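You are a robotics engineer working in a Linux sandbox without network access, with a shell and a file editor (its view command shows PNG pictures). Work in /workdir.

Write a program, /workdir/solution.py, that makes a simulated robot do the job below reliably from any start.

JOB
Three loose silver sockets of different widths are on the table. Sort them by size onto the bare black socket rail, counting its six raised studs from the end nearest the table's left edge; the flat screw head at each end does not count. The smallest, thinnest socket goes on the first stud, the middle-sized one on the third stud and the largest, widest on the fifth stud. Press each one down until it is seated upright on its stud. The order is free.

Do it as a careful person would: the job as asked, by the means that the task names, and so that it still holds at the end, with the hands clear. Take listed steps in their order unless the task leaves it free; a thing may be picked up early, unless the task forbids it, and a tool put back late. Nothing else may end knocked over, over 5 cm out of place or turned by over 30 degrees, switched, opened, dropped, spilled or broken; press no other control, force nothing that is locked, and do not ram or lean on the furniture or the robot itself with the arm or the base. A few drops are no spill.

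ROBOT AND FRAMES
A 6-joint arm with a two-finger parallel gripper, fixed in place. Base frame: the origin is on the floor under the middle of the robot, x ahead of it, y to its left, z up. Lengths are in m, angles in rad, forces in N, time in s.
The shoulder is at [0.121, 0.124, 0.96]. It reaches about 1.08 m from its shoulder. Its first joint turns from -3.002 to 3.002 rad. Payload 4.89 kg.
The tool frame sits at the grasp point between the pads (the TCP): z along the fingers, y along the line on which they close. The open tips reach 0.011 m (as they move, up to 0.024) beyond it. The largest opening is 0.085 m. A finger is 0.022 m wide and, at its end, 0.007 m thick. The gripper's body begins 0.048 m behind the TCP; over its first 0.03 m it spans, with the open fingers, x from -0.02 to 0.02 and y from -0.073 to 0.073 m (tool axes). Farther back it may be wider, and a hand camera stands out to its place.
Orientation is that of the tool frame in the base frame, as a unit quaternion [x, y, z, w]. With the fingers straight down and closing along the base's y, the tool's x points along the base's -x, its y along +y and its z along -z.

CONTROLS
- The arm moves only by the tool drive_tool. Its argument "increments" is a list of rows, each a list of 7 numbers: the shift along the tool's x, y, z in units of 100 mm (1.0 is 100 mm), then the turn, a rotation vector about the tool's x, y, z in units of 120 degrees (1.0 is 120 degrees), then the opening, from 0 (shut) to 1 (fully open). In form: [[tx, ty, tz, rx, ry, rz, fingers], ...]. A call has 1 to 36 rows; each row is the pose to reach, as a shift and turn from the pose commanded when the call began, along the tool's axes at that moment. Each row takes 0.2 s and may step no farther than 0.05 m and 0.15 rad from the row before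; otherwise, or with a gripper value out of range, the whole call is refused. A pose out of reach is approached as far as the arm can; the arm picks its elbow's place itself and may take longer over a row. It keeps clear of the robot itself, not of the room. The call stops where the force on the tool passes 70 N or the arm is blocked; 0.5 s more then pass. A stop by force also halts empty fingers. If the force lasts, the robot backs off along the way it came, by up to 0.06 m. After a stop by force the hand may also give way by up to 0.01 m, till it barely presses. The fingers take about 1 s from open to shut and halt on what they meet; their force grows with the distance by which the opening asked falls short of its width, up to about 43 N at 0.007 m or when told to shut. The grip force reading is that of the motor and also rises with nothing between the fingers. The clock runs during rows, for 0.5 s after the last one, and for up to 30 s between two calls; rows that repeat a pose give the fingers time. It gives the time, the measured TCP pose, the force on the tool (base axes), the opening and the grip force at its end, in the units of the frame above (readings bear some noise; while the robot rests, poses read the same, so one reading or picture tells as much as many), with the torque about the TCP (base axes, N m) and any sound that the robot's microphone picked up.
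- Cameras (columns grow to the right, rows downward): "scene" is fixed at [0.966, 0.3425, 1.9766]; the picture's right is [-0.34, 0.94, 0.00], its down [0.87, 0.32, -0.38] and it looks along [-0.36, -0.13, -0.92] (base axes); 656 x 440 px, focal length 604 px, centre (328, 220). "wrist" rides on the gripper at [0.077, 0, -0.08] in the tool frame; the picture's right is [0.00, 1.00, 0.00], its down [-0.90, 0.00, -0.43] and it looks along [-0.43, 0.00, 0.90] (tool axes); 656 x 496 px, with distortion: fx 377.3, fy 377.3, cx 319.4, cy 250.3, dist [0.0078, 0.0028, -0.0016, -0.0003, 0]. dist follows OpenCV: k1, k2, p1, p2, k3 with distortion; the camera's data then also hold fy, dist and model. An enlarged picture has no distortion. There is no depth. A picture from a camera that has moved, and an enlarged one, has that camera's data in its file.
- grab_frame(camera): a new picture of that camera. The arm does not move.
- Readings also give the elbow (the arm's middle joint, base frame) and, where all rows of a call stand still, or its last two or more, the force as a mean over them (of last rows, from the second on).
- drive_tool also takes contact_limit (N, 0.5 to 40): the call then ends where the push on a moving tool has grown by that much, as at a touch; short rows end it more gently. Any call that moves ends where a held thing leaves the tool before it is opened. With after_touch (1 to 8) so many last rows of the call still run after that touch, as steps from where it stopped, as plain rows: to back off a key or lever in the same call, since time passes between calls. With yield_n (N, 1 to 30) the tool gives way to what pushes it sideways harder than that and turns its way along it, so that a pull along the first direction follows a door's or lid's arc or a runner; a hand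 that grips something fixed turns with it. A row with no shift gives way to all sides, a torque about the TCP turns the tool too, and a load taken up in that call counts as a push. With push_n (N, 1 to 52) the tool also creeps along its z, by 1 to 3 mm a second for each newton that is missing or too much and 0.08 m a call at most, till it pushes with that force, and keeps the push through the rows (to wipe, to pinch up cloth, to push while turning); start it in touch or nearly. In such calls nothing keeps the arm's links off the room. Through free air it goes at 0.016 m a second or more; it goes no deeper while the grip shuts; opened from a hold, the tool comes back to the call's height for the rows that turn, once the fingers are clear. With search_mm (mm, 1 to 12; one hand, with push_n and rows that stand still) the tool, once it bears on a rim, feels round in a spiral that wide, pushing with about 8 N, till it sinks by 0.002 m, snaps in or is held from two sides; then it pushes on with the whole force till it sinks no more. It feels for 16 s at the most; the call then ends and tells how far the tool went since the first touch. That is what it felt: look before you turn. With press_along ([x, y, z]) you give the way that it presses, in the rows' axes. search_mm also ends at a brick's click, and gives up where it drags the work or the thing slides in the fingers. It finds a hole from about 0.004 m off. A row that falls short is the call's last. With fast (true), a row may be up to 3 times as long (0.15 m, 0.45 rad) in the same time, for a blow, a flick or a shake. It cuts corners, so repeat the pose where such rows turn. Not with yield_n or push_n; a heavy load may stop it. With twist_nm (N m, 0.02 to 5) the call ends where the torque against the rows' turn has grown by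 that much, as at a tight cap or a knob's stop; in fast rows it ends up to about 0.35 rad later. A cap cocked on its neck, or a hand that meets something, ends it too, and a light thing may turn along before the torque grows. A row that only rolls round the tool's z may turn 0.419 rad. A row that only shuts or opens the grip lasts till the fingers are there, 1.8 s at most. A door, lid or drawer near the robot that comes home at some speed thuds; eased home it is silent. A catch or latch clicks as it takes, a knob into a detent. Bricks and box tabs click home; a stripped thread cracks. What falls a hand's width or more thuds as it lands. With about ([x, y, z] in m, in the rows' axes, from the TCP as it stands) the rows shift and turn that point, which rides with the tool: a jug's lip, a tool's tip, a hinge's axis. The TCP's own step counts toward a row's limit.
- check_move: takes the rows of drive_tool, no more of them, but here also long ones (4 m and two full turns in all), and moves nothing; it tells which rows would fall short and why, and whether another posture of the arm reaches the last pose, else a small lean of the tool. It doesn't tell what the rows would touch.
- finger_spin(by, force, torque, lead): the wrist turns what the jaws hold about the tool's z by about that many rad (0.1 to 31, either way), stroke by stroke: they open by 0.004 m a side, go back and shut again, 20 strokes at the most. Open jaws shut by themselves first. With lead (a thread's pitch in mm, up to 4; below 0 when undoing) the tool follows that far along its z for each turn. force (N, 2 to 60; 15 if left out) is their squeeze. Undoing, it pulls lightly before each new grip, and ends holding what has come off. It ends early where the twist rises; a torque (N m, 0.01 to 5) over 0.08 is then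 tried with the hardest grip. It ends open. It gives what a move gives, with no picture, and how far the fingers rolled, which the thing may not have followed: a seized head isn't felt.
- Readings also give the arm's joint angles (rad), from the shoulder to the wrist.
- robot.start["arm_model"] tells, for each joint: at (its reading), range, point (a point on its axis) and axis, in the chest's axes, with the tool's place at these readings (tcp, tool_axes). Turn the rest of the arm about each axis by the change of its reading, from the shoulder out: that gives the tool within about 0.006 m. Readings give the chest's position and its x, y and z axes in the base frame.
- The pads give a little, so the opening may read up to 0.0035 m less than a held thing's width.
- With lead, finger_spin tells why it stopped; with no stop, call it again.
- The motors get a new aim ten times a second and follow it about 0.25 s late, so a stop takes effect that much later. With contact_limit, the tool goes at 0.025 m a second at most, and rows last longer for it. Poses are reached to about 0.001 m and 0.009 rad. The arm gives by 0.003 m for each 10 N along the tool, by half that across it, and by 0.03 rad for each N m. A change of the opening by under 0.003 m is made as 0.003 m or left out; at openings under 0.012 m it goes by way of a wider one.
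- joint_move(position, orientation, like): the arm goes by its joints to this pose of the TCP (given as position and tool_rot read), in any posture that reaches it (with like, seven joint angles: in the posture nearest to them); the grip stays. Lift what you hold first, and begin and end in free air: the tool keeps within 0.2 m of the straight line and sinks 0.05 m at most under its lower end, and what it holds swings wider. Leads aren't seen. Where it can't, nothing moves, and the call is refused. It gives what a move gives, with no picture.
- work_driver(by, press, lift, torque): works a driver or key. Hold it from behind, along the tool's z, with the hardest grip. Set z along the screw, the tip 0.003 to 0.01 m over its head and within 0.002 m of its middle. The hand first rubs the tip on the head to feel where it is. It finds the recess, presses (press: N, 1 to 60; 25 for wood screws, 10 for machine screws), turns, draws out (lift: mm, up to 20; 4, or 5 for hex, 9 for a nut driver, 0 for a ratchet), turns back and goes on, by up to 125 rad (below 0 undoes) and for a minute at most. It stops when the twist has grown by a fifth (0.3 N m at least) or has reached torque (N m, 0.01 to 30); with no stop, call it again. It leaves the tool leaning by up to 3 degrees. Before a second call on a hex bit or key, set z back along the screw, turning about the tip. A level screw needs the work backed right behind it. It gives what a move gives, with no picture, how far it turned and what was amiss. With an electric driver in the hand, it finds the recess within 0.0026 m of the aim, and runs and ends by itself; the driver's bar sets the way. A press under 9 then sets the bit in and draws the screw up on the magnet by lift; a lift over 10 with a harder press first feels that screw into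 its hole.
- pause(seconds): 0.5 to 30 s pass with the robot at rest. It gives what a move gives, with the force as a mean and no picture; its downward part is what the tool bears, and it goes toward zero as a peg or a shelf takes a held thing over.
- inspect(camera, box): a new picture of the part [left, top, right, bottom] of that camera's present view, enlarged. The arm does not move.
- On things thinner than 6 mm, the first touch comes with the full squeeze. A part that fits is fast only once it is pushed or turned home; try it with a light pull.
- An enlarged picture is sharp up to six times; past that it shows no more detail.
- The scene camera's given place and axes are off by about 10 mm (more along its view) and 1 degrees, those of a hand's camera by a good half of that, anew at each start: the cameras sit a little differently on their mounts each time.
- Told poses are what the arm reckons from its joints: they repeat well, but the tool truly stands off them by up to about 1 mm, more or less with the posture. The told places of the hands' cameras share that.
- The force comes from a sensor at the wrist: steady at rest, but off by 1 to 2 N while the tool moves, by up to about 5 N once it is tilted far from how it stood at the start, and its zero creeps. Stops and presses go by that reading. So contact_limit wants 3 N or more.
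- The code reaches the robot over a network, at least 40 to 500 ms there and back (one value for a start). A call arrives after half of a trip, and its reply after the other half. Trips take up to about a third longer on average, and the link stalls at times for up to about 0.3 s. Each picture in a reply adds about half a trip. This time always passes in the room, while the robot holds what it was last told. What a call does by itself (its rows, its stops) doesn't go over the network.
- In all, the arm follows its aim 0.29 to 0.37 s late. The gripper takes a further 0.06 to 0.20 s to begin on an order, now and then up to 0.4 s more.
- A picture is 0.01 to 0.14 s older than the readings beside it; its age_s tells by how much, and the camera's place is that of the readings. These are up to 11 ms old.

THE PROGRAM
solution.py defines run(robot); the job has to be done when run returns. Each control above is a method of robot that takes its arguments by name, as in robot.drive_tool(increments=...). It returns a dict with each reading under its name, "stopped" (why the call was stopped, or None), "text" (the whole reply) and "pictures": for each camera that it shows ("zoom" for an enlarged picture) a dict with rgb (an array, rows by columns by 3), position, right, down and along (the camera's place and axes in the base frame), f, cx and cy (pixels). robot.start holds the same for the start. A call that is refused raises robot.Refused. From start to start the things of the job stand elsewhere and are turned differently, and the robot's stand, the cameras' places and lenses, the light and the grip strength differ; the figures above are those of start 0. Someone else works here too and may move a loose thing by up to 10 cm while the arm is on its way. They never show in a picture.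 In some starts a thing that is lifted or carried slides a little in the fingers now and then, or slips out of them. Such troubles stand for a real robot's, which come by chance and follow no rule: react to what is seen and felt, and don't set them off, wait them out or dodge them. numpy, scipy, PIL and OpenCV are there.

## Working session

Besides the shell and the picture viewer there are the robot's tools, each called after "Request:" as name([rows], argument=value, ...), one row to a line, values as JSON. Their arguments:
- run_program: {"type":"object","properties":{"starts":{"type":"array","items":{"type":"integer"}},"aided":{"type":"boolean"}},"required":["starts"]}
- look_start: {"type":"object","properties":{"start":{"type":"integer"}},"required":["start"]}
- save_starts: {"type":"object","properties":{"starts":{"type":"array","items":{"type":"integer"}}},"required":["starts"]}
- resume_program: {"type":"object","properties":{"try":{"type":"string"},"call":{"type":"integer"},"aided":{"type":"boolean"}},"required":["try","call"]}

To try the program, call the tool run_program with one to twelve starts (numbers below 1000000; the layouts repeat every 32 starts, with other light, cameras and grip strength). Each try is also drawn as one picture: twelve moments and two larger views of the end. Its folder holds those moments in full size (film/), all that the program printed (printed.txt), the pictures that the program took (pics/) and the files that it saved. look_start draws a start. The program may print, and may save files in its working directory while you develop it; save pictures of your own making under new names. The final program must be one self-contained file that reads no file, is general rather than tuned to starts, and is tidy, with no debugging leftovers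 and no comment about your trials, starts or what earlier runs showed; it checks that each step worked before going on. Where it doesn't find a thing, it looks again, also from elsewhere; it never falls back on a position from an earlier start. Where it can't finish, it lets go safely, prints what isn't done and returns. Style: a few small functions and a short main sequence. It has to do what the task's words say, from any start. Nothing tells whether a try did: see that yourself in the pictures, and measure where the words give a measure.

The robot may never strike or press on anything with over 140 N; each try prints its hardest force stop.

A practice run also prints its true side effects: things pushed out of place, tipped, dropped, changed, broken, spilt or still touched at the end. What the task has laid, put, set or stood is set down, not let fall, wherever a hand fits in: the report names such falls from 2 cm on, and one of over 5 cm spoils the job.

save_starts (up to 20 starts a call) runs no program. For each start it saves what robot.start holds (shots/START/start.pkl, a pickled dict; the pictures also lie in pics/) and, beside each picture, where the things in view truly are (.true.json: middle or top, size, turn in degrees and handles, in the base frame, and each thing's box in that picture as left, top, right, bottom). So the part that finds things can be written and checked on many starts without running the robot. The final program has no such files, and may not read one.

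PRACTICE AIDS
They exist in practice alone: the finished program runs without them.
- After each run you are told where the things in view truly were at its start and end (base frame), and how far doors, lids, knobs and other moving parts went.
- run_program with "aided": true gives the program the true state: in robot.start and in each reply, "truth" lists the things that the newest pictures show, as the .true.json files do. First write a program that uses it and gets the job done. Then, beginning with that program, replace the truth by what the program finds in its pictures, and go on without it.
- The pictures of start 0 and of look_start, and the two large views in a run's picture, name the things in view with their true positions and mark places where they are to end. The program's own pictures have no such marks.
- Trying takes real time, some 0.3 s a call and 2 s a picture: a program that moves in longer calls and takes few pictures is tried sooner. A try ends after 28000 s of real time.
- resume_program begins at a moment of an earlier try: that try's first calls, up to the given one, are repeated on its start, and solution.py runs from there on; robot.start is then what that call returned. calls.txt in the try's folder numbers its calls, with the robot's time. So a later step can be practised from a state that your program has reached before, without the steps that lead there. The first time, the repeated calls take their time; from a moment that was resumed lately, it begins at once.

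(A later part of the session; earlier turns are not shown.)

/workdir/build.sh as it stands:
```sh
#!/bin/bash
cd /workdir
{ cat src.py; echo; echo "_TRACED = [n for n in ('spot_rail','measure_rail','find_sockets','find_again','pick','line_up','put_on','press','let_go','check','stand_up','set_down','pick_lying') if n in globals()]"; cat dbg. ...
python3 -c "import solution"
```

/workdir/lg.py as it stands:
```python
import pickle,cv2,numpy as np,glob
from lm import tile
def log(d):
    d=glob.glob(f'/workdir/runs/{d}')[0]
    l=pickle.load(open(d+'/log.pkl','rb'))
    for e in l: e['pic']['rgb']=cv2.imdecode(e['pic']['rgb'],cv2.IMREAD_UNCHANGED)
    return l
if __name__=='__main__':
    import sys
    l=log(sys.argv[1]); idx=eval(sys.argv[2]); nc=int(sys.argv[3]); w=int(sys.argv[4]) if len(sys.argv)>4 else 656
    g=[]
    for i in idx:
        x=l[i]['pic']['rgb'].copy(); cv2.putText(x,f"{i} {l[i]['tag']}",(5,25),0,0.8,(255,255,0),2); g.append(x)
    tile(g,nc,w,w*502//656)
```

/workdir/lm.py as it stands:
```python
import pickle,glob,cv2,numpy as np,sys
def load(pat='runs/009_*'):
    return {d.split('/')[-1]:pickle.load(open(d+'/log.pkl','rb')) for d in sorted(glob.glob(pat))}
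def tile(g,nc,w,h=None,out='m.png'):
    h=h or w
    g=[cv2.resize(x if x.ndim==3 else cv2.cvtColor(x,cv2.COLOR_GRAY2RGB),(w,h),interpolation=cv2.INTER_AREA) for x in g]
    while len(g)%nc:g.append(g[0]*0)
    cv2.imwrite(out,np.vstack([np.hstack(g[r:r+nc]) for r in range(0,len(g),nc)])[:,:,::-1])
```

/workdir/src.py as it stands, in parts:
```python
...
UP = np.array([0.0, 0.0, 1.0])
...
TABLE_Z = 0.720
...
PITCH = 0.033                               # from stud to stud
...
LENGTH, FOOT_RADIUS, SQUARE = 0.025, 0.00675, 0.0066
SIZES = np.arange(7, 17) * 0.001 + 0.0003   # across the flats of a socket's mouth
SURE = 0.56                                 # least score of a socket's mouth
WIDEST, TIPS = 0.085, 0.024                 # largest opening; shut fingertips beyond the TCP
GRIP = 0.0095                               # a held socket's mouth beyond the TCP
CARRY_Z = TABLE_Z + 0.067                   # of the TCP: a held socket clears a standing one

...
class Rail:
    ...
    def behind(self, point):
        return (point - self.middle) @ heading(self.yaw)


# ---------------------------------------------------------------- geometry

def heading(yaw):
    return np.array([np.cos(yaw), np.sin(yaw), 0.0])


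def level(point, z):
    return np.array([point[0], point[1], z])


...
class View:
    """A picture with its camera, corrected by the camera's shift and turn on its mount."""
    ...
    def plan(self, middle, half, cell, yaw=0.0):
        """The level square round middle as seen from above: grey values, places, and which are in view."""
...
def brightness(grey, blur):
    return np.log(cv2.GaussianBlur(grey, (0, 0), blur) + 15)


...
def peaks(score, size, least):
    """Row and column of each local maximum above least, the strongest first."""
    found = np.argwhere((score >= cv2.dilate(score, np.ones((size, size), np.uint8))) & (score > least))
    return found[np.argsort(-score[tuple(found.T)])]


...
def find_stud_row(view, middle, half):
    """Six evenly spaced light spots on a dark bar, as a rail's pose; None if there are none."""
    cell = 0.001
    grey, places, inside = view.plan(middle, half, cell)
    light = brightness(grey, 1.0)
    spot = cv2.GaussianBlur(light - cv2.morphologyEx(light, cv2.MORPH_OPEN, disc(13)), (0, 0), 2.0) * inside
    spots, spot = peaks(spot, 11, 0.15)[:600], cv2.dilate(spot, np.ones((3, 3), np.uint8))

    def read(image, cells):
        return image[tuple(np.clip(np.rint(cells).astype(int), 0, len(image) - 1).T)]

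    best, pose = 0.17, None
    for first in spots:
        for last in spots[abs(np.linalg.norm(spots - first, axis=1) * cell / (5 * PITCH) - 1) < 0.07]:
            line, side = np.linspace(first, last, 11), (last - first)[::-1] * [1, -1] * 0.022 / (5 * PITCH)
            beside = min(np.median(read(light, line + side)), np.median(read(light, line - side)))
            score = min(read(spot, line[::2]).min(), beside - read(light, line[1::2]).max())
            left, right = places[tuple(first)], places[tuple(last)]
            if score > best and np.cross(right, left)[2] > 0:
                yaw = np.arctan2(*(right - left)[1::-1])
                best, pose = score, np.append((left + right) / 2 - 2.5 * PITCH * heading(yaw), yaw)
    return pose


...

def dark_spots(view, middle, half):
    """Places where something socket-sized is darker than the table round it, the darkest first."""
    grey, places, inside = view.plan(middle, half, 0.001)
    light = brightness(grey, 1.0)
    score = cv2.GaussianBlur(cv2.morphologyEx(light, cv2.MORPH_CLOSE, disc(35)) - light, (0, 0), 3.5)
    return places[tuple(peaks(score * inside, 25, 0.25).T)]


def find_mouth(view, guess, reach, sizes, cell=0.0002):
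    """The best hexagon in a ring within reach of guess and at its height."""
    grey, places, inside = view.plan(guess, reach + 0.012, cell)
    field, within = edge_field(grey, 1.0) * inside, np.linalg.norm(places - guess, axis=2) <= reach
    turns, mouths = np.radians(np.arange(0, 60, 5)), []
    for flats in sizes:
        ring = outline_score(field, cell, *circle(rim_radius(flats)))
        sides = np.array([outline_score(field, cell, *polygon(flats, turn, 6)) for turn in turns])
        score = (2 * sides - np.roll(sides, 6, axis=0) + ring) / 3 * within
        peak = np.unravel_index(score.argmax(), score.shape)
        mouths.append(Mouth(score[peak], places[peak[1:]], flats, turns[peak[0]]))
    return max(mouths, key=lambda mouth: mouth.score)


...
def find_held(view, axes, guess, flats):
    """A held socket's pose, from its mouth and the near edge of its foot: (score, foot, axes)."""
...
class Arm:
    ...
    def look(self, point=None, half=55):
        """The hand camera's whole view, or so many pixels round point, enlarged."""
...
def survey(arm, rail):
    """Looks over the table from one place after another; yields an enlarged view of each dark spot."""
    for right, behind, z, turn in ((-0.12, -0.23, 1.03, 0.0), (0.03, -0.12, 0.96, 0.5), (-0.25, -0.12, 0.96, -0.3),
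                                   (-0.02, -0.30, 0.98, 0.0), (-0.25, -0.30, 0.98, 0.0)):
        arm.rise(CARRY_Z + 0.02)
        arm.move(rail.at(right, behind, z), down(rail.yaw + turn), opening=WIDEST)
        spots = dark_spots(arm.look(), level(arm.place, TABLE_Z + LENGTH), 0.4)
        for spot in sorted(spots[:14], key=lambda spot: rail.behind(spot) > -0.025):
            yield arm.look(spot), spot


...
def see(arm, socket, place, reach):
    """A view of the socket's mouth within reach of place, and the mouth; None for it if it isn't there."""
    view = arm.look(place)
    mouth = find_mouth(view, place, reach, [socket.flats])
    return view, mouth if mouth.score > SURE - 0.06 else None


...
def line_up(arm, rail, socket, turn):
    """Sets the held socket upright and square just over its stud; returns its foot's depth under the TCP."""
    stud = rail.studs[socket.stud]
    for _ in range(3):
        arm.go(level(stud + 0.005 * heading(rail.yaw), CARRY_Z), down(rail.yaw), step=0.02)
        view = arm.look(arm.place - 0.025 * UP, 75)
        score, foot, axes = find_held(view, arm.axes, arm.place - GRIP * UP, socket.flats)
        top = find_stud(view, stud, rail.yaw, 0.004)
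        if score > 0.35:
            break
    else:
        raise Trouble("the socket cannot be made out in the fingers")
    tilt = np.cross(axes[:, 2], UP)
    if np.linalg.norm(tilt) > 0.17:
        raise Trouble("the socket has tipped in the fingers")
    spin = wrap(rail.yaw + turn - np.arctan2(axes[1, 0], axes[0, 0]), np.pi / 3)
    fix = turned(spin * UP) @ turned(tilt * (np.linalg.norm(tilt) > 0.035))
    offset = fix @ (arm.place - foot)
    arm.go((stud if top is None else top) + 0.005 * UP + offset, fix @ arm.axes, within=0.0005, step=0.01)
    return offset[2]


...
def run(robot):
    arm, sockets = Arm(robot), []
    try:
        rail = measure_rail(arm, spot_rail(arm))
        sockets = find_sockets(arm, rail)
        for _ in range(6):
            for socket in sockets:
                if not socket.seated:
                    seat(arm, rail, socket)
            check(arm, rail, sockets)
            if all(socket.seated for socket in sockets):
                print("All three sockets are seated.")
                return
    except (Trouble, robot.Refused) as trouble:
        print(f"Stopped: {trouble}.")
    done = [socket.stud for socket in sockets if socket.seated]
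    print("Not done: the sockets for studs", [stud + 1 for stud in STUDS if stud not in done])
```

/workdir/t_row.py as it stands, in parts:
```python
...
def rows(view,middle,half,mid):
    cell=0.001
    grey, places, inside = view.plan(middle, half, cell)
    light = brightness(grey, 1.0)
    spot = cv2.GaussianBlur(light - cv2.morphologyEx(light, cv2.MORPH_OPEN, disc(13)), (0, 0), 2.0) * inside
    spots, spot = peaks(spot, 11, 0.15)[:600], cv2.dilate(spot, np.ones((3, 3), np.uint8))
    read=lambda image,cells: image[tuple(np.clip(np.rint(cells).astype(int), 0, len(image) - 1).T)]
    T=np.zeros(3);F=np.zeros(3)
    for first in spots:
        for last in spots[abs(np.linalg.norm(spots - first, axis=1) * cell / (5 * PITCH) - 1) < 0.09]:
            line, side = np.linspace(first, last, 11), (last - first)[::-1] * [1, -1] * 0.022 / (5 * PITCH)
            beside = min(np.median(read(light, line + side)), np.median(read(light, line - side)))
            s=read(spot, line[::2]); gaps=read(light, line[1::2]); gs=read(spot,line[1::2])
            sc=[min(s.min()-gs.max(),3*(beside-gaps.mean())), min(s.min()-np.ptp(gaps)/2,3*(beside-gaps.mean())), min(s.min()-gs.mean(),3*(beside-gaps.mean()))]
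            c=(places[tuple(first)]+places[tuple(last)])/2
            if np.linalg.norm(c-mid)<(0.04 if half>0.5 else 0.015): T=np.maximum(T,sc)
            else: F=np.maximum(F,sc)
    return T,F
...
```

```bash
cd /workdir && python3 - <<'EOF'
s=open('src.py').read()
def rep(a,b):
    global s
    assert s.count(a)==1,(s.count(a),a)
    s=s.replace(a,b)
rep("best, pose = 0.17, None","best, pose = 0.3, None")
rep("(5 * PITCH) - 1) < 0.07]","(5 * PITCH) - 1) < 0.09]")
rep("""            score = min(read(spot, line[::2]).min(), beside - read(light, line[1::2]).max())
""","""            studs, gaps = line[::2], line[1::2]
            score = min(read(spot, studs).min() - read(spot, gaps).max(), 3 * (beside - read(light, gaps).mean()))
""")
a=s.index("def dark_spots"); b=s.index("def find_mouth")
s=s[:a]+'''def small_things(view, middle, half):
    """Places where edges run all ways within a socket's width, the plainest case first."""
    grey, places, inside = view.plan(middle, half, 0.001)
    dy, dx = np.gradient(brightness(grey, 1.0))
    size, angle = np.hypot(dx, dy), 2 * np.arctan2(dy, dx)
    total, real, imag = (cv2.GaussianBlur(size * part, (0, 0), 4.5) for part in (1, np.cos(angle), np.sin(angle)))
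    return places[tuple(peaks((total - np.hypot(real, imag)) * inside, 25, 0.05).T)]


'''+s[b:]
rep("""        spots = dark_spots(arm.look(), level(arm.place, TABLE_Z + LENGTH), 0.4)
        for spot in sorted(spots[:14], key=lambda spot: rail.behind(spot) > -0.025):
            yield arm.look(spot), spot
""","""        spots = small_things(arm.look(), level(arm.place, TABLE_Z + LENGTH), 0.4)
        spots = [spot for spot in spots if rail.behind(spot) < 0.07 and not rail.covers(spot)]
        for spot in sorted(spots, key=lambda spot: rail.behind(spot) > -0.03)[:14]:
            yield arm.look(spot), spot
""")
rep("""        return (point - self.middle) @ heading(self.yaw)
""","""        return (point - self.middle) @ heading(self.yaw)

    def covers(self, point):
        return abs(self.behind(point) + 0.005) < 0.025 and np.linalg.norm((point - self.middle)[:2]) < 0.125
""")
rep("SURE = 0.56 ","SURE = 0.62 ")
rep("mouth.score > SURE - 0.06 else None","mouth.score > SURE - 0.1 else None")
rep("stud + 0.005 * heading(rail.yaw), CARRY_Z","stud + 0.011 * heading(rail.yaw), CARRY_Z")
rep("CARRY_Z = TABLE_Z + 0.067 ","CARRY_Z = TABLE_Z + 0.071 ")
rep("yields an enlarged view of each dark spot","yields an enlarged view of each small thing")
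rep("for _ in range(6):\n            for socket","for _ in range(2):\n            for socket")
open('src.py','w').write(s)
EOF
./build.sh
```

```text
(no output)
```

Request:
run_program(starts=[7,8,9,11,12,13,14,15], aided=true)

```text
start 7: the program ran to its end; ended at 317 s after 187 calls; force stops 0; side effects: none; picture: runs/011_start7/film.png
truly, at the start (base frame, m): socket middle [0.189, 0.608, 0.732], turned 125.0 degrees; socket stud middle [0.232, 0.812, 0.728], turned 0.0 degrees; socket middle [0.088, 0.713, 0.732], turned 82.0 degrees; socket stud middle [0.298, 0.812, 0.728], turned 0.0 degrees; socket middle [0.228, 0.63, 0.732], turned -76.0 degrees; socket stud middle [0.364, 0.812, 0.728], turned 0.0 degrees
truly, at the end (base frame, m): socket middle [0.233, 0.781, 0.727], turned -172.0 degrees; socket stud middle [0.232, 0.812, 0.728], turned 0.0 degrees; socket middle [0.298, 0.812, 0.742], turned 90.0 degrees; socket stud middle [0.298, 0.812, 0.728], turned 0.0 degrees; socket middle [0.364, 0.812, 0.742], turned -90.0 degrees; socket stud middle [0.364, 0.812, 0.728], turned 0.0 degrees; bolt middle [0.331, 0.865, 0.729], turned 10.0 degrees; air valve lever middle [0.253, 0.93, 0.927], turned to 0.0 degrees (shut 0.0, open 90.0); bolt middle [0.406, 0.865, 0.729], turned 35.0 degrees; nut middle [0.491, 0.795, 0.724], turned 0.0 degrees; air line plug middle [0.455, 0.916, 0.726], turned 0.0 degrees; nut middle [0.519, 0.801, 0.724], turned 25.0 degrees; pressure knob middle [0.17, 0.977, 0.962], turned to 135.0 degrees (shut 0.0, open 270.0); spanner middle [0.08, 0.83, 0.724], turned 8.0 degrees; hex key middle [0.52, 0.93, 0.722], turned -50.0 degrees; spanner middle [0.07, 0.775, 0.723], turned 3.0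 degrees
truly, parts that move: air valve lever turns from 0 (shut) to 90 (open) degrees: 0 at the start, 0 to 0 on the way, 0 at the end; pressure knob turns from 0 (shut) to 270 (open) degrees: 135 at the start, 135 to 135 on the way, 135 at the end; compressor switch turns from 0 (shut) to 90 (open) degrees: 0 at the start, 0 to 0 on the way, 0 at the end; safety valve ring slides from 0 (shut) to 8 (open) mm: -0 at the start, -0 to -0 on the way, -0 at the end; drain cock turns from 0 (shut) to 90 (open) degrees: 0 at the start, 0 to 0 on the way, 0 at the end
Stud 1: the socket is not standing on its stud.
Stud 1: the socket was not found again.
Not done: the sockets for studs [1]

start 8: the program ran to its end; ended at 134 s after 93 calls; force stops 0; side effects: none; picture: runs/011_start8/film.png
truly, at the start (base frame, m): socket middle [0.108, 0.603, 0.732], turned 126.0 degrees; socket stud middle [0.232, 0.812, 0.728], turned 0.0 degrees; socket middle [-0.001, 0.682, 0.732], turned -157.0 degrees; socket stud middle [0.298, 0.812, 0.728], turned 0.0 degrees; socket middle [0.245, 0.74, 0.732], turned 116.0 degrees; socket stud middle [0.364, 0.812, 0.728], turned 0.0 degrees
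truly, at the end (base frame, m): socket middle [0.232, 0.812, 0.742], turned 90.0 degrees; socket stud middle [0.232, 0.812, 0.728], turned 0.0 degrees; socket middle [0.298, 0.812, 0.742], turned 179.0 degrees; socket stud middle [0.298, 0.812, 0.728], turned 0.0 degrees; socket middle [0.364, 0.812, 0.742], turned 90.0 degrees; socket stud middle [0.364, 0.812, 0.728], turned 0.0 degrees; bolt middle [0.355, 0.853, 0.729], turned 35.0 degrees; bolt middle [0.28, 0.853, 0.729], turned 10.0 degrees; air valve lever middle [0.253, 0.93, 0.927], turned to 0.0 degrees (shut 0.0, open 90.0); nut middle [0.44, 0.783, 0.724], turned 0.0 degrees; nut middle [0.468, 0.789, 0.724], turned 25.0 degrees; nut middle [0.496, 0.795, 0.724], turned 50.0 degrees; air line plug middle [0.455, 0.916, 0.726], turned 0.0 degrees; pressure knob middle [0.17, 0.977, 0.962], turned to 135.0 degrees (shut 0.0, open 270.0); spanner middle [0.08, 0.83, 0.724], turned 8.0 degrees; hex key middle [0.52, 0.93, 0.722], turned -50.0 degrees
truly, parts that move: air valve lever turns from 0 (shut) to 90 (open) degrees: 0 at the start, 0 to 0 on the way, 0 at the end; pressure knob turns from 0 (shut) to 270 (open) degrees: 135 at the start, 135 to 135 on the way, 135 at the end; compressor switch turns from 0 (shut) to 90 (open) degrees: 0 at the start, 0 to 0 on the way, 0 at the end; safety valve ring slides from 0 (shut) to 8 (open) mm: -0 at the start, -0 to -0 on the way, -0 at the end; drain cock turns from 0 (shut) to 90 (open) degrees: 0 at the start, 0 to 0 on the way, 0 at the end
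All three sockets are seated.

start 9: the program ran to its end; ended at 186 s after 105 calls; force stops 0; side effects: none; picture: runs/011_start9/film.png
truly, at the start (base frame, m): socket middle [0.179, 0.611, 0.732], turned -104.0 degrees; socket stud middle [0.282, 0.862, 0.728], turned 0.0 degrees; socket middle [0.093, 0.766, 0.732], turned -36.0 degrees; socket stud middle [0.348, 0.862, 0.728], turned 0.0 degrees; socket middle [0.268, 0.641, 0.732], turned 94.0 degrees; socket stud middle [0.414, 0.862, 0.728], turned 0.0 degrees; spanner middle [0.12, 0.825, 0.723], turned 3.0 degrees
truly, at the end (base frame, m): socket middle [0.282, 0.862, 0.742], turned -90.0 degrees; socket stud middle [0.282, 0.862, 0.728], turned 0.0 degrees; socket middle [0.348, 0.862, 0.742], turned 1.0 degrees; socket stud middle [0.348, 0.862, 0.728], turned 0.0 degrees; socket middle [0.267, 0.642, 0.732], turned 93.0 degrees; socket stud middle [0.414, 0.862, 0.728], turned 0.0 degrees; bolt middle [0.405, 0.925, 0.729], turned 35.0 degrees; bolt middle [0.33, 0.925, 0.729], turned 10.0 degrees; air valve lever middle [0.303, 0.98, 0.927], turned to 0.0 degrees (shut 0.0, open 90.0); nut middle [0.49, 0.855, 0.724], turned 0.0 degrees; nut middle [0.518, 0.861, 0.724], turned 25.0 degrees; nut middle [0.546, 0.867, 0.724], turned 50.0 degrees; air line plug middle [0.505, 0.966, 0.726], turned 0.0 degrees; spanner middle [0.13, 0.88, 0.724], turned 8.0 degrees; hex key middle [0.57, 0.98, 0.722], turned -50.0 degrees; spanner middle [0.12, 0.825, 0.723], turned 3.0 degrees
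truly, parts that move: air valve lever turns from 0 (shut) to 90 (open) degrees: 0 at the start, 0 to 0 on the way, 0 at the end
Stud 5: a pose is out of reach.
Stud 5: a pose is out of reach.
Not done: the sockets for studs [5]

start 11: the program ran to its end; ended at 154 s after 96 calls; force stops 0; side effects: none; picture: runs/011_start11/film.png
truly, at the start (base frame, m): socket middle [0.116, 0.692, 0.732], turned 47.0 degrees; socket stud middle [0.182, 0.862, 0.728], turned 0.0 degrees; socket middle [0.097, 0.771, 0.732], turned -110.0 degrees; socket stud middle [0.248, 0.862, 0.728], turned 0.0 degrees; socket middle [0.23, 0.787, 0.732], turned -153.0 degrees; socket stud middle [0.314, 0.862, 0.728], turned 0.0 degrees; spanner middle [0.02, 0.825, 0.723], turned 3.0 degrees
truly, at the end (base frame, m): socket middle [0.182, 0.862, 0.742], turned 1.0 degrees; socket stud middle [0.182, 0.862, 0.728], turned 0.0 degrees; socket middle [0.248, 0.862, 0.742], turned -90.0 degrees; socket stud middle [0.248, 0.862, 0.728], turned 0.0 degrees; socket middle [0.314, 0.862, 0.742], turned 175.0 degrees; socket stud middle [0.314, 0.862, 0.728], turned 0.0 degrees; bolt middle [0.265, 0.915, 0.729], turned 10.0 degrees; bolt middle [0.34, 0.915, 0.729], turned 35.0 degrees; air valve lever middle [0.203, 0.98, 0.927], turned to 0.0 degrees (shut 0.0, open 90.0); nut middle [0.425, 0.845, 0.724], turned 0.0 degrees; nut middle [0.453, 0.851, 0.724], turned 25.0 degrees; pressure knob middle [0.12, 1.027, 0.962], turned to 135.0 degrees (shut 0.0, open 270.0); spanner middle [0.03, 0.88, 0.724], turned 8.0 degrees; hex key middle [0.47, 0.98, 0.722], turned -50.0 degrees; spanner middle [0.02, 0.825, 0.723], turned 3.0 degrees; drain cock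 middle [0.02, 0.981, 0.741], turned to 0.0 degrees (shut 0.0, open 90.0)
truly, parts that move: air valve lever turns from 0 (shut) to 90 (open) degrees: 0 at the start, 0 to 0 on the way, 0 at the end; pressure knob turns from 0 (shut) to 270 (open) degrees: 135 at the start, 135 to 135 on the way, 135 at the end; compressor switch turns from 0 (shut) to 90 (open) degrees: 0 at the start, 0 to 0 on the way, 0 at the end; safety valve ring slides from 0 (shut) to 8 (open) mm: -0 at the start, -0 to -0 on the way, -0 at the end; drain cock turns from 0 (shut) to 90 (open) degrees: 0 at the start, 0 to 0 on the way, 0 at the end
All three sockets are seated.

start 12: the program ran to its end; ended at 182 s after 97 calls; force stops 0; side effects: none; picture: runs/011_start12/film.png
truly, at the start (base frame, m): socket middle [0.257, 0.645, 0.732], turned 65.0 degrees; socket stud middle [0.232, 0.862, 0.728], turned 0.0 degrees; socket middle [0.075, 0.7, 0.732], turned -133.0 degrees; socket stud middle [0.298, 0.862, 0.728], turned 0.0 degrees; socket middle [0.278, 0.772, 0.732], turned -20.0 degrees; socket stud middle [0.364, 0.862, 0.728], turned 0.0 degrees; spanner middle [0.07, 0.825, 0.723], turned 3.0 degrees; spanner middle [0.08, 0.88, 0.724], turned 8.0 degrees
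truly, at the end (base frame, m): socket middle [0.232, 0.862, 0.742], turned 91.0 degrees; socket stud middle [0.232, 0.862, 0.728], turned 0.0 degrees; socket middle [0.298, 0.862, 0.742], turned -180.0 degrees; socket stud middle [0.298, 0.862, 0.728], turned 0.0 degrees; socket middle [0.364, 0.862, 0.742], turned 0.0 degrees; socket stud middle [0.364, 0.862, 0.728], turned 0.0 degrees; bolt middle [0.355, 0.9, 0.729], turned 35.0 degrees; bolt middle [0.28, 0.9, 0.729], turned 10.0 degrees; nut middle [0.44, 0.83, 0.724], turned 0.0 degrees; nut middle [0.468, 0.836, 0.724], turned 25.0 degrees; nut middle [0.496, 0.842, 0.724], turned 50.0 degrees; air line plug middle [0.455, 0.966, 0.726], turned 0.0 degrees; spanner middle [0.08, 0.88, 0.724], turned 8.0 degrees; hex key middle [0.52, 0.98, 0.722], turned -50.0 degrees; spanner middle [0.07, 0.825, 0.723], turned 3.0 degrees; drain cock middle [0.07, 0.981, 0.741], turned to 0.0 degrees (shut 0.0, open 90.0)
truly, parts that move: drain cock turns from 0 (shut) to 90 (open) degrees: 0 at the start, 0 to 0 on the way, 0 at the end
All three sockets are seated.

start 13: the program ran to its end; ended at 194 s after 113 calls; force stops 0; side effects: none; picture: runs/011_start13/film.png
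truly, at the start (base frame, m): socket middle [0.121, 0.67, 0.732], turned -75.0 degrees; socket stud middle [0.182, 0.862, 0.728], turned 0.0 degrees; socket middle [0.054, 0.685, 0.732], turned 151.0 degrees; socket stud middle [0.248, 0.862, 0.728], turned 0.0 degrees; socket middle [0.143, 0.787, 0.732], turned 85.0 degrees; socket stud middle [0.314, 0.862, 0.728], turned 0.0 degrees; air valve lever middle [0.203, 0.98, 0.927], turned to 0.0 degrees (shut 0.0, open 90.0); nut middle [0.427, 0.845, 0.724], turned 0.0 degrees
truly, at the end (base frame, m): socket middle [0.182, 0.862, 0.742], turned -90.0 degrees; socket stud middle [0.182, 0.862, 0.728], turned 0.0 degrees; socket middle [0.248, 0.862, 0.742], turned -180.0 degrees; socket stud middle [0.248, 0.862, 0.728], turned 0.0 degrees; socket middle [0.314, 0.862, 0.742], turned 101.0 degrees; socket stud middle [0.314, 0.862, 0.728], turned 0.0 degrees; bolt middle [0.267, 0.915, 0.729], turned 10.0 degrees; bolt middle [0.342, 0.915, 0.729], turned 35.0 degrees; air valve lever middle [0.203, 0.98, 0.927], turned to 0.0 degrees (shut 0.0, open 90.0); nut middle [0.427, 0.845, 0.724], turned 0.0 degrees; air line plug middle [0.405, 0.966, 0.726], turned 0.0 degrees; nut middle [0.455, 0.851, 0.724], turned 25.0 degrees; pressure knob middle [0.12, 1.027, 0.962], turned to 135.0 degrees (shut 0.0, open 270.0); spanner middle [0.03, 0.88, 0.724], turned 8.0 degrees; hex key middle [0.47, 0.98, 0.722], turned -50.0 degrees; spanner middle [0.02, 0.825, 0.723], turned 3.0 degrees
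truly, parts that move: air valve lever turns from 0 (shut) to 90 (open) degrees: 0 at the start, 0 to 0 on the way, 0 at the end; pressure knob turns from 0 (shut) to 270 (open) degrees: 135 at the start, 135 to 135 on the way, 135 at the end
All three sockets are seated.

start 14: the program ran to its end; ended at 178 s after 113 calls; force stops 0; side effects: none; picture: runs/011_start14/film.png
truly, at the start (base frame, m): socket middle [0.257, 0.569, 0.732], turned -26.0 degrees; socket stud middle [0.232, 0.762, 0.728], turned 0.0 degrees; socket middle [0.213, 0.596, 0.732], turned -155.0 degrees; socket stud middle [0.298, 0.762, 0.728], turned 0.0 degrees; socket middle [0.273, 0.617, 0.732], turned 31.0 degrees; socket stud middle [0.364, 0.762, 0.728], turned 0.0 degrees; spanner middle [0.07, 0.725, 0.723], turned 3.0 degrees
truly, at the end (base frame, m): socket middle [0.232, 0.762, 0.742], turned 1.0 degrees; socket stud middle [0.232, 0.762, 0.728], turned 0.0 degrees; socket middle [0.298, 0.762, 0.742], turned 180.0 degrees; socket stud middle [0.298, 0.762, 0.728], turned 0.0 degrees; socket middle [0.364, 0.762, 0.742], turned -1.0 degrees; socket stud middle [0.364, 0.762, 0.728], turned 0.0 degrees; bolt middle [0.355, 0.836, 0.729], turned 35.0 degrees; bolt middle [0.28, 0.836, 0.729], turned 10.0 degrees; air valve lever middle [0.253, 0.88, 0.927], turned to 0.0 degrees (shut 0.0, open 90.0); nut middle [0.44, 0.766, 0.724], turned 0.0 degrees; nut middle [0.468, 0.772, 0.724], turned 25.0 degrees; nut middle [0.496, 0.778, 0.724], turned 50.0 degrees; air line plug middle [0.455, 0.866, 0.726], turned 0.0 degrees; spanner middle [0.08, 0.78, 0.724], turned 8.0 degrees; hex key middle [0.52, 0.88, 0.722], turned -50.0 degrees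; spanner middle [0.07, 0.725, 0.723], turned 3.0 degrees
truly, parts that move: air valve lever turns from 0 (shut) to 90 (open) degrees: 0 at the start, 0 to 0 on the way, 0 at the end
All three sockets are seated.

start 15: the program ran to its end; ended at 191 s after 112 calls; force stops 0; side effects: none; picture: runs/011_start15/film.png
truly, at the start (base frame, m): socket middle [0.176, 0.505, 0.732], turned 133.0 degrees; socket stud middle [0.182, 0.762, 0.728], turned 0.0 degrees; socket middle [0.069, 0.55, 0.732], turned 22.0 degrees; socket stud middle [0.248, 0.762, 0.728], turned 0.0 degrees; socket middle [0.213, 0.703, 0.732], turned 28.0 degrees; socket stud middle [0.314, 0.762, 0.728], turned 0.0 degrees; spanner middle [0.02, 0.725, 0.723], turned 3.0 degrees; air valve lever middle [0.203, 0.88, 0.927], turned to 0.0 degrees (shut 0.0, open 90.0); bolt middle [0.273, 0.815, 0.729], turned 10.0 degrees; spanner middle [0.03, 0.78, 0.724], turned 8.0 degrees; bolt middle [0.348, 0.815, 0.729], turned 35.0 degrees; pressure knob middle [0.12, 0.927, 0.962], turned to 135.0 degrees (shut 0.0, open 270.0); nut middle [0.433, 0.745, 0.724], turned 0.0 degrees; compressor switch middle [-0.038, 0.883, 0.908], turned to 0.0 degrees (shut 0.0, open 90.0); nut middle [0.461, 0.751, 0.724], turned 25.0 degrees; drain cock middle [0.02, 0.881, 0.741], turned to 0.0 degrees (shut 0.0, open 90.0)
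truly, at the end (base frame, m): socket middle [0.182, 0.762, 0.742], turned -180.0 degrees; socket stud middle [0.182, 0.762, 0.728], turned 0.0 degrees; socket middle [0.248, 0.762, 0.742], turned 0.0 degrees; socket stud middle [0.248, 0.762, 0.728], turned 0.0 degrees; socket middle [0.314, 0.762, 0.742], turned 0.0 degrees; socket stud middle [0.314, 0.762, 0.728], turned 0.0 degrees; bolt middle [0.273, 0.815, 0.729], turned 10.0 degrees; bolt middle [0.348, 0.815, 0.729], turned 35.0 degrees; air valve lever middle [0.203, 0.88, 0.927], turned to 0.0 degrees (shut 0.0, open 90.0); nut middle [0.433, 0.745, 0.724], turned 0.0 degrees; nut middle [0.461, 0.751, 0.724], turned 25.0 degrees; pressure knob middle [0.12, 0.927, 0.962], turned to 135.0 degrees (shut 0.0, open 270.0); nut middle [0.489, 0.757, 0.724], turned 50.0 degrees; spanner middle [0.03, 0.78, 0.724], turned 8.0 degrees; hex key middle [0.47, 0.88, 0.722], turned -50.0 degrees; spanner middle [0.02, 0.725, 0.723], turned 3.0 degrees
truly, parts that move: air valve lever turns from 0 (shut) to 90 (open) degrees: 0 at the start, 0 to 0 on the way, 0 at the end; pressure knob turns from 0 (shut) to 270 (open) degrees: 135 at the start, 135 to 135 on the way, 135 at the end; compressor switch turns from 0 (shut) to 90 (open) degrees: 0 at the start, 0 to 0 on the way, 0 at the end; drain cock turns from 0 (shut) to 90 (open) degrees: 0 at the start, 0 to 0 on the way, 0 at the end; safety valve ring slides from 0 (shut) to 8 (open) mm: -0 at the start, -0 to -0 on the way, -0 at the end
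All three sockets are seated.
```

```bash
cd /workdir && awk '/^pick \[0\]/{f=1} f' runs/011_start7/trace.txt | head -36 | cut -c1-230; echo ======; awk '/^pick \[4\]/{f=1} f' runs/011_start9/trace.txt | head -40 | cut -c1-200; echo; for d in runs/011_*; do echo $d; grep -E "find_held|find_stud |PRINT|find_again" $d/trace.txt | tr -s ' ' | tr '\n' ';' | cut -c1-600; echo; done
```

```text
pick [0]
     #31 57.5 [0.1881, 0.6855, 0.8054] [0.1, -0.1, 0.3] 0.0328   
     #32 look 23 [(0.014, [0.189, 0.608, 0.732], 125.0, 0), (0.017, [0.088, 0.713, 0.732], 82.0, 0), (0.019, [0.228, 0.63, 0.732], -76.0, 0)]
   find_mouth 0.70 [0.1896, 0.609, 0.745] 8.3 turn 5 off [1.2, 0.8]
   find_square 125
     #33 59.9 [0.1904, 0.6086, 0.7854] [0.1, 0.0, 0.3] 0.0328   
     #34 look 24 [(0.014, [0.189, 0.608, 0.732], 125.0, 0), (0.017, [0.088, 0.713, 0.732], 82.0, 0), (0.019, [0.228, 0.63, 0.732], -76.0, 0)]
   find_mouth 0.82 [0.1896, 0.6092, 0.745] 8.3 turn 5 off [0.0, 0.2]
     #35 61.5 [0.1892, 0.6097, 0.7754] [-0.3, -0.3, 0.6] 0.0328   
     #36 63.5 [0.1892, 0.6095, 0.754] [0.1, -0.1, 0.6] 0.0328 {'contact_limit': 5}  
     #37 65.5 [0.1892, 0.6094, 0.7542] [-0.2, -0.3, 0.9] 0.0123   
     #38 67.2 [0.1891, 0.6094, 0.791] [0.0, 0.1, -0.5] 0.0123   
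put_on [0]
     #39 69.6 [0.2324, 0.7679, 0.7903] [0.1, -0.6, -0.1] 0.0123   
line_up [0]
     #40 71.2 [0.2322, 0.8236, 0.7916] [0.1, -0.8, 0.0] 0.0123   
     #41 look 25 [(0.014, [0.232, 0.823, 0.77], 90.0, 0), (0.017, [0.088, 0.713, 0.732], 82.0, 0), (0.019, [0.228, 0.63, 0.732], -76.0, 0)]
   find_mouth 0.68 [0.2326, 0.8236, 0.7821] 8.3 turn 30 off [0.4, 0.0]
   find_held 0.48 foot-tcp [-5.1, -0.4, 37.7] tilt [5.2, -0.0]
   find_stud [-0.1, 0.2]
     #42 73.7 [0.2327, 0.8116, 0.7778] [0.3, -0.2, 0.0] 0.0123   
     #43 75.0 [0.2317, 0.8109, 0.7777] [-0.2, -0.1, 0.2] 0.0123   
     #44 76.2 [0.2317, 0.8109, 0.7777] [-0.1, 0.2, 0.0] 0.0123   
     #45 78.2 [0.2323, 0.8112, 0.7663] [0.2, -0.1, 0.3] 0.0123 {'contact_limit': 5}  
     #46 80.1 [0.2322, 0.8112, 0.7664] [-0.1, -0.2, 0.9] 0.0264   
press [0]
     #47 81.5 [0.2319, 0.8121, 0.7908] [-0.2, -0.1, -0.4] 0.0264   
     #48 82.7 [0.233, 0.8128, 0.7911] [-0.7, -0.2, -0.1] 0.0264   
     #49 look 26 [(0.014, [0.233, 0.781, 0.727], -172.0, 90), (0.017, [0.088, 0.713, 0.732], 82.0, 0), (0.019, [0.228, 0.63, 0.732], -76.0, 0)]
   find_mouth 0.12 [0.2346, 0.8131, 0.755] 8.3 turn 30 off [2.0, 0.4]
PRINT Stud 1: the socket is not standing on its stud.
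let_go [0]
     #50 84.9 [0.2331, 0.8127, 0.7912] [-0.6, -0.1, -0.2] 0.0323   
     #51 86.3 [0.2331, 0.812, 0.8108] [0.0, -0.3, 0.0] 0.0323   
pick [2]
     #52 89.8 [0.1632, 0.7127, 0.8053] [0.2, -0.1, 0.1] 0.0372   
======
pick [4]
     #65 115.3 [0.3477, 0.8624, 0.8068] [0.2, -0.8, -0.6] 0.0   
     #66 117.3 [0.2668, 0.7187, 0.8047] [0.6, 0.2, 0.1] 0.04   
     #67 look 16 [(0.014, [0.282, 0.862, 0.742], -90.0, 0), (0.017, [0.348, 0.862, 0.742], 1.0, 0), (0.019, [0.268, 0.641, 0.732], 94.0, 0)]
   find_mouth 0.69 [0.2666, 0.6405, 0.745] 14.3 turn 35 off [0.0, -0.6]
   find_square 95
     #68 119.5 [0.2665, 0.6404, 0.7845] [-0.2, -0.5, -0.4] 0.04   
     #69 look 17 [(0.014, [0.282, 0.862, 0.742], -90.0, 0), (0.017, [0.348, 0.862, 0.742], 1.0, 0), (0.019, [0.268, 0.641, 0.732], 94.0, 0)]
   find_mouth 0.76 [0.2668, 0.6412, 0.745] 14.3 turn 35 off [0.2, 0.6]
     #70 121.3 [0.2666, 0.6417, 0.7748] [0.1, -1.1, 0.9] 0.04   
     #71 123.4 [0.2666, 0.6418, 0.755] [0.3, -0.7, 0.4] 0.04 {'contact_limit': 5}  
     #72 125.5 [0.2666, 0.6417, 0.755] [0.3, -1.0, 0.3] 0.0191   
     #73 127.3 [0.2664, 0.6416, 0.7904] [-0.5, -0.5, -0.5] 0.0191   
put_on [4]
     #74 130.4 [0.4134, 0.8161, 0.7913] [-0.3, -0.8, -0.6] 0.0191   
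line_up [4]
     #75 131.9 [0.4131, 0.8545, 0.7912] [0.4, -1.0, -0.6] 0.0191   
     #76 133.1 [0.4124, 0.8554, 0.7911] [0.2, -0.6, -0.2] 0.0191   
     #77 134.2 [0.4121, 0.8559, 0.7905] [0.1, -1.0, -0.2] 0.0191   
PRINT Stud 5: a pose is out of reach.
let_go [4]
     #78 137.6 [0.2668, 0.6414, 0.7904] [0.4, -1.0, -0.5] 0.0191   
     #79 141.4 [0.2669, 0.6416, 0.7548] [0.5, -0.3, 0.7] 0.0191 {'contact_limit': 5}  stopped in row 15: the force on the tool changed by as much as was asked; the commanded pose now lies on the r
     #80 143.4 [0.2669, 0.6416, 0.7548] [0.3, -0.9, 0.2] 0.0391   
     #81 145.4 [0.2671, 0.6416, 0.8114] [0.0, -0.6, -1.0] 0.0391   
check []
     #82 147.3 [0.2672, 0.6416, 0.8113] [0.2, -0.6, -0.9] 0.0849   
     #83 149.7 [0.3643, 0.8455, 0.854] [-0.3, -1.0, -0.5] 0.0849   
     #84 look 18 [(0.014, [0.282, 0.862, 0.742], -90.0, 0), (0.017, [0.348, 0.862, 0.742], 1.0, 0), (0.019, [0.267, 0.641, 0.732], 87.0, 0)]
   find_mouth 0.77 [0.2801, 0.8627, 0.754] 8.3 turn 30 off [-1.0, 0.6]
     #85 look 19 [(0.014, [0.282, 0.862, 0.742], -90.0, 0), (0.017, [0.348, 0.862, 0.742], 1.0, 0), (0.019, [0.267, 0.641, 0.732], 87.0, 0)]
   find_mouth 0.87 [0.3467, 0.8625, 0.754] 12.3 turn 0 off [-0.4, 0.6]
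pick [4]
     #86 152.6 [0.2676, 0.7186, 0.8049] [0.2, -0.1, -0.4] 0.0391   
     #87 look 20 [(0.014, [0.282, 0.862, 0.742], -90.0, 0), (0.017, [0.348, 0.862, 0.742], 1.0, 0), (0.019, [0.267, 0.641, 0.732], 87.0, 0)]
   find_mouth 0.75 [0.2652, 0.6405, 0.745] 14.3 turn 25 off [-1.6, -0.6]
   find_square 85
     #88 154.6 [0.2653, 0.6408, 0.7854] [0.0, -0.1, -0.1] 0.0391   
     #89 look 21 [(0.014, [0.282, 0.862, 0.742], -90.0, 0), (0.017, [0.348, 0.862, 0.742], 1.0, 0), (0.019, [0.267, 0.641, 0.732], 87.0, 0)]
   find_mouth 0.85 [0.2658, 0.6414, 0.745] 14.3 turn 30 off [0.6, 0.8]

runs/011_start11
 find_held 0.60 foot-tcp [-0.6, -0.8, 34.6] tilt [-0.2, 0.2]; find_stud None; find_held 0.71 foot-tcp [-0.0, -1.0, 34.5] tilt [-0.2, 0.5]; find_stud None; find_held 0.64 foot-tcp [-0.0, -0.7, 34.1] tilt [-0.0, -0.5]; find_stud None;PRINT All three sockets are seated.;

runs/011_start12
 find_held 0.60 foot-tcp [0.3, -0.5, 34.7] tilt [0.1, 0.4]; find_stud [-0.4, 0.4]; find_held 0.67 foot-tcp [-0.4, -0.4, 34.0] tilt [0.4, -0.1]; find_stud [-0.1, 0.2]; find_held 0.67 foot-tcp [-0.0, -0.5, 34.6] tilt [-0.4, 0.9]; find_stud [-0.0, 0.4];PRINT All three sockets are seated.;

runs/011_start13
 find_held 0.56 foot-tcp [0.2, 0.2, 34.6] tilt [-0.5, -0.3]; find_stud None; find_held 0.64 foot-tcp [-0.4, 0.6, 37.1] tilt [0.4, -0.2]; find_stud None; find_held 0.64 foot-tcp [0.1, 0.4, 34.7] tilt [-0.2, -0.3]; find_stud None;PRINT All three sockets are seated.;

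runs/011_start14
 find_held 0.63 foot-tcp [-0.8, 0.7, 34.2] tilt [0.2, -0.0]; find_stud [-0.4, 0.3]; find_held 0.65 foot-tcp [0.2, 0.0, 37.0] tilt [-0.1, 0.2]; find_stud [-0.1, 0.4]; find_held 0.64 foot-tcp [0.2, 0.1, 34.6] tilt [-0.1, 0.3]; find_stud [-0.1, 0.4];PRINT All three sockets are seated.;

runs/011_start15
 find_held 0.61 foot-tcp [0.3, -0.2, 34.4] tilt [-0.2, 0.0]; find_stud None; find_held 0.66 foot-tcp [-0.2, -0.5, 34.3] tilt [-0.0, -0.2]; find_stud None; find_held 0.65 foot-tcp [-0.3, -0.2, 34.9] tilt [-0.2, -0.3]; find_stud None;PRINT All three sockets are seated.;

runs/011_start7
 find_held 0.48 foot-tcp [-5.1, -0.4, 37.7] tilt [5.2, -0.0]; find_stud [-0.1, 0.2];PRINT Stud 1: the socket is not standing on its stud.; find_held 0.72 foot-tcp [0.4, -0.6, 34.4] tilt [0.1, -0.0]; find_stud [-0.1, 0.4]; find_held 0.71 foot-tcp [0.3, -0.7, 34.2] tilt [-0.2, -0.1]; find_stud [-0.0, 0.1];find_again [0];PRINT Stud 1: the socket was not found again.;PRINT Not done: the sockets for studs [1];

runs/011_start8
 find_held 0.61 foot-tcp [-0.2, -0.5, 34.5] tilt [0.1, -0.3]; find_stud [-0.1, 0.2]; find_held 0.66 foot-tcp [-0.9, -0.8, 37.2] tilt [0.2, -0.2]; find_stud [0.2, 0.4]; find_held 0.70 foot-tcp [-1.4, -0.2, 34.8] tilt [0.5, -0.1]; find_stud [-0.1, -0.1];PRINT All three sockets are seated.;

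runs/011_start9
 find_held 0.60 foot-tcp [0.1, 1.0, 33.8] tilt [0.0, 0.2]; find_stud None; find_held 0.64 foot-tcp [-0.7, 1.2, 33.9] tilt [0.7, 1.0]; find_stud [-0.2, 0.0];PRINT Stud 5: a pose is out of reach.;PRINT Stud 5: a pose is out of reach.;PRINT Not done: the sockets for studs [5];
```

```bash
cd /workdir && python3 - <<'EOF'
from lg import *
g=[]
for i in (7,9,11,13,15,8):
    l=log(f'011_start{i}'); es=[e for e in l if e['tag']=='line_up']
    g+=[e['pic']['rgb'] for e in es[:1]]
tile(g,3,656,502)
for i in range(32): print(pickle.load(open(f'shots/{i}/start.pkl','rb'))['chest position'],end=' ')
EOF
sed -n 75,80p runs/011_start9/calls.txt | cut -c1-400
```

```text
[-0.0002, -0.0001, 0.96] [-0.0, 0.0001, 0.9602] [-0.0001, 0.0, 0.9599] [-0.0, 0.0001, 0.9601] [-0.0002, 0.0, 0.9598] [-0.0002, 0.0002, 0.96] [0.0, 0.0, 0.9601] [0.0, 0.0001, 0.9601] [-0.0001, 0.0002, 0.9599] [-0.0, -0.0, 0.9599] [-0.0001, -0.0001, 0.9599] [-0.0, 0.0, 0.9602] [-0.0001, -0.0, 0.9598] [-0.0001, 0.0001, 0.9602] [-0.0001, -0.0, 0.96] [-0.0002, -0.0001, 0.96] [-0.0, 0.0001, 0.96] [-0.0001, -0.0, 0.9599] [0.0, -0.0, 0.9598] [-0.0001, 0.0, 0.96] [0.0, -0.0001, 0.9601] [-0.0, 0.0001, 0.9599] [-0.0001, -0.0001, 0.96] [0.0001, 0.0002, 0.9601] [-0.0002, 0.0, 0.96] [0.0, -0.0, 0.96] [0.0001, -0.0002, 0.9602] [-0.0, -0.0002, 0.9599] [-0.0, -0.0, 0.9599] [-0.0002, 0.0001, 0.9602] [0.0001, 0.0001, 0.96] [0.0, 0.0001, 0.9602] 75 131.9 s drive_tool
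76 133.1 s drive_tool
77 134.2 s drive_tool
78 137.6 s drive_tool
79 141.4 s drive_tool
80 143.4 s drive_tool
```

View /workdir/m.png

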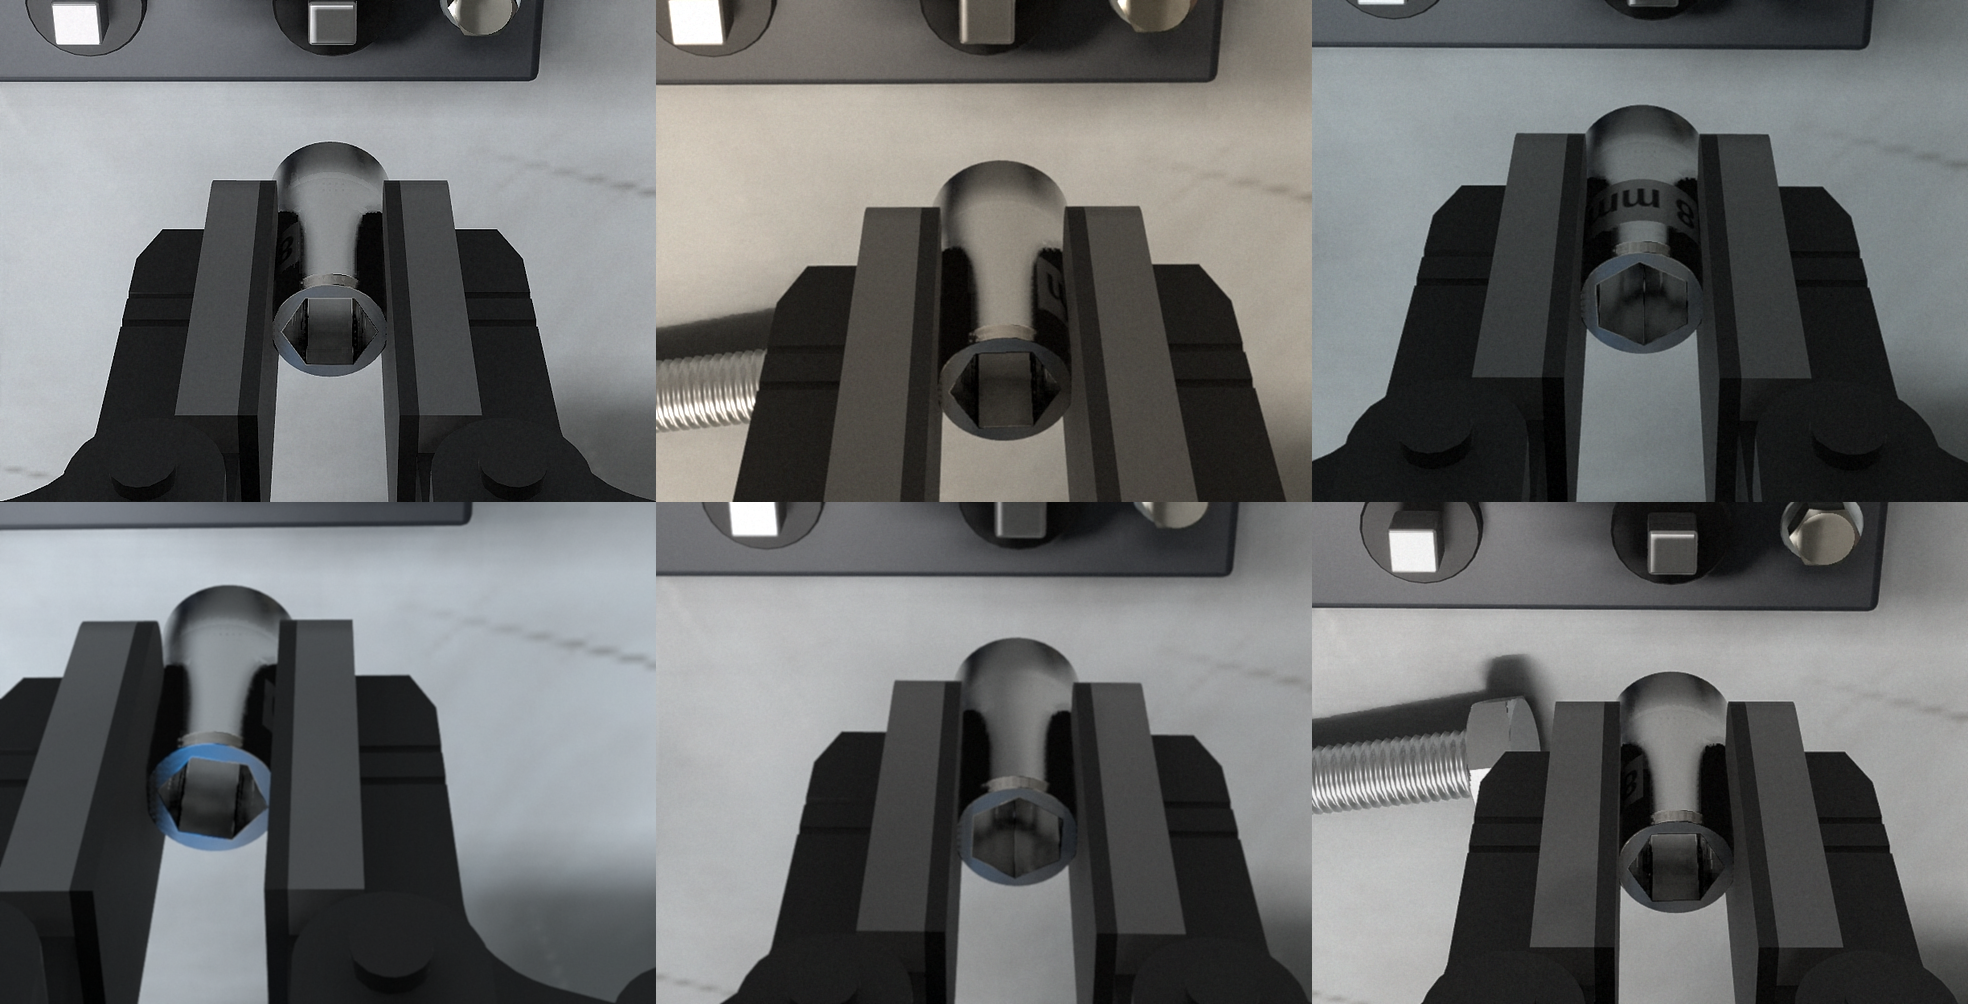

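```bash
cd /workdir && cat > t_h2.py <<'EOF'
import src
from src import *
from lg import *
np.set_printoptions(suppress=True,linewidth=220,precision=4)
e=[e for e in log('011_start7') if e['tag']=='line_up'][0]
v=View(e['pic'],e['mount'])
oc=src.climb
def c(score,start,spread,rounds):
    r=oc(score,start,spread,rounds); print(start,'->',round(r[0],3),r[1]); 
    if rounds==15:
        print('  nominal',score(np.zeros((1,6))), oc(score,np.zeros(6),spread,15))
    return r
src.climb=c
print(find_held(v,e['R'],e['p']-GRIP*UP,0.0083)[:2])
EOF
python3 t_h2.py
```

```text
[ 0.     0.     0.005 -0.12   0.     0.   ] -> 0.537 [-0.     -0.0001  0.006  -0.1333  0.0005 -0.0067]
  nominal [0.4544] (np.float64(0.5815041242118584), array([ 0.    , -0.0002, -0.0001, -0.0039,  0.0044, -0.0133]))
[-0.     -0.0001  0.006  -0.1333  0.0005 -0.0067] -> 0.481 [-0.     -0.0001  0.0044 -0.0988 -0.0006 -0.0121]
[ 0.     0.     0.006 -0.12   0.     0.   ] -> 0.537 [-0.     -0.0001  0.0062 -0.1329  0.0013 -0.0101]
  nominal [0.4544] (np.float64(0.5815041242118584), array([ 0.    , -0.0002, -0.0001, -0.0039,  0.0044, -0.0133]))
[-0.     -0.0001  0.0062 -0.1329  0.0013 -0.0101] -> 0.481 [-0.     -0.0001  0.0043 -0.1011 -0.0002 -0.0135]
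[ 0.     0.     0.006 -0.15   0.     0.   ] -> 0.537 [-0.     -0.0001  0.0063 -0.1333 -0.0023 -0.0185]
  nominal [0.4544] (np.float64(0.5815041242118584), array([ 0.    , -0.0002, -0.0001, -0.0039,  0.0044, -0.0133]))
[-0.     -0.0001  0.0063 -0.1333 -0.0023 -0.0185] -> 0.481 [-0.     -0.0001  0.0043 -0.0988  0.0034 -0.0143]
[ 0.     0.     0.005 -0.15   0.     0.   ] -> 0.537 [-0.     -0.0001  0.006  -0.136  -0.0024  0.0027]
  nominal [0.4544] (np.float64(0.5815041242118584), array([ 0.    , -0.0002, -0.0001, -0.0039,  0.0044, -0.0133]))
[-0.     -0.0001  0.006  -0.136  -0.0024  0.0027] -> 0.481 [-0.     -0.0001  0.0044 -0.0987  0.0012 -0.0138]
(np.float64(0.4812934181922035), array([0.2327, 0.829 , 0.7539]))
```

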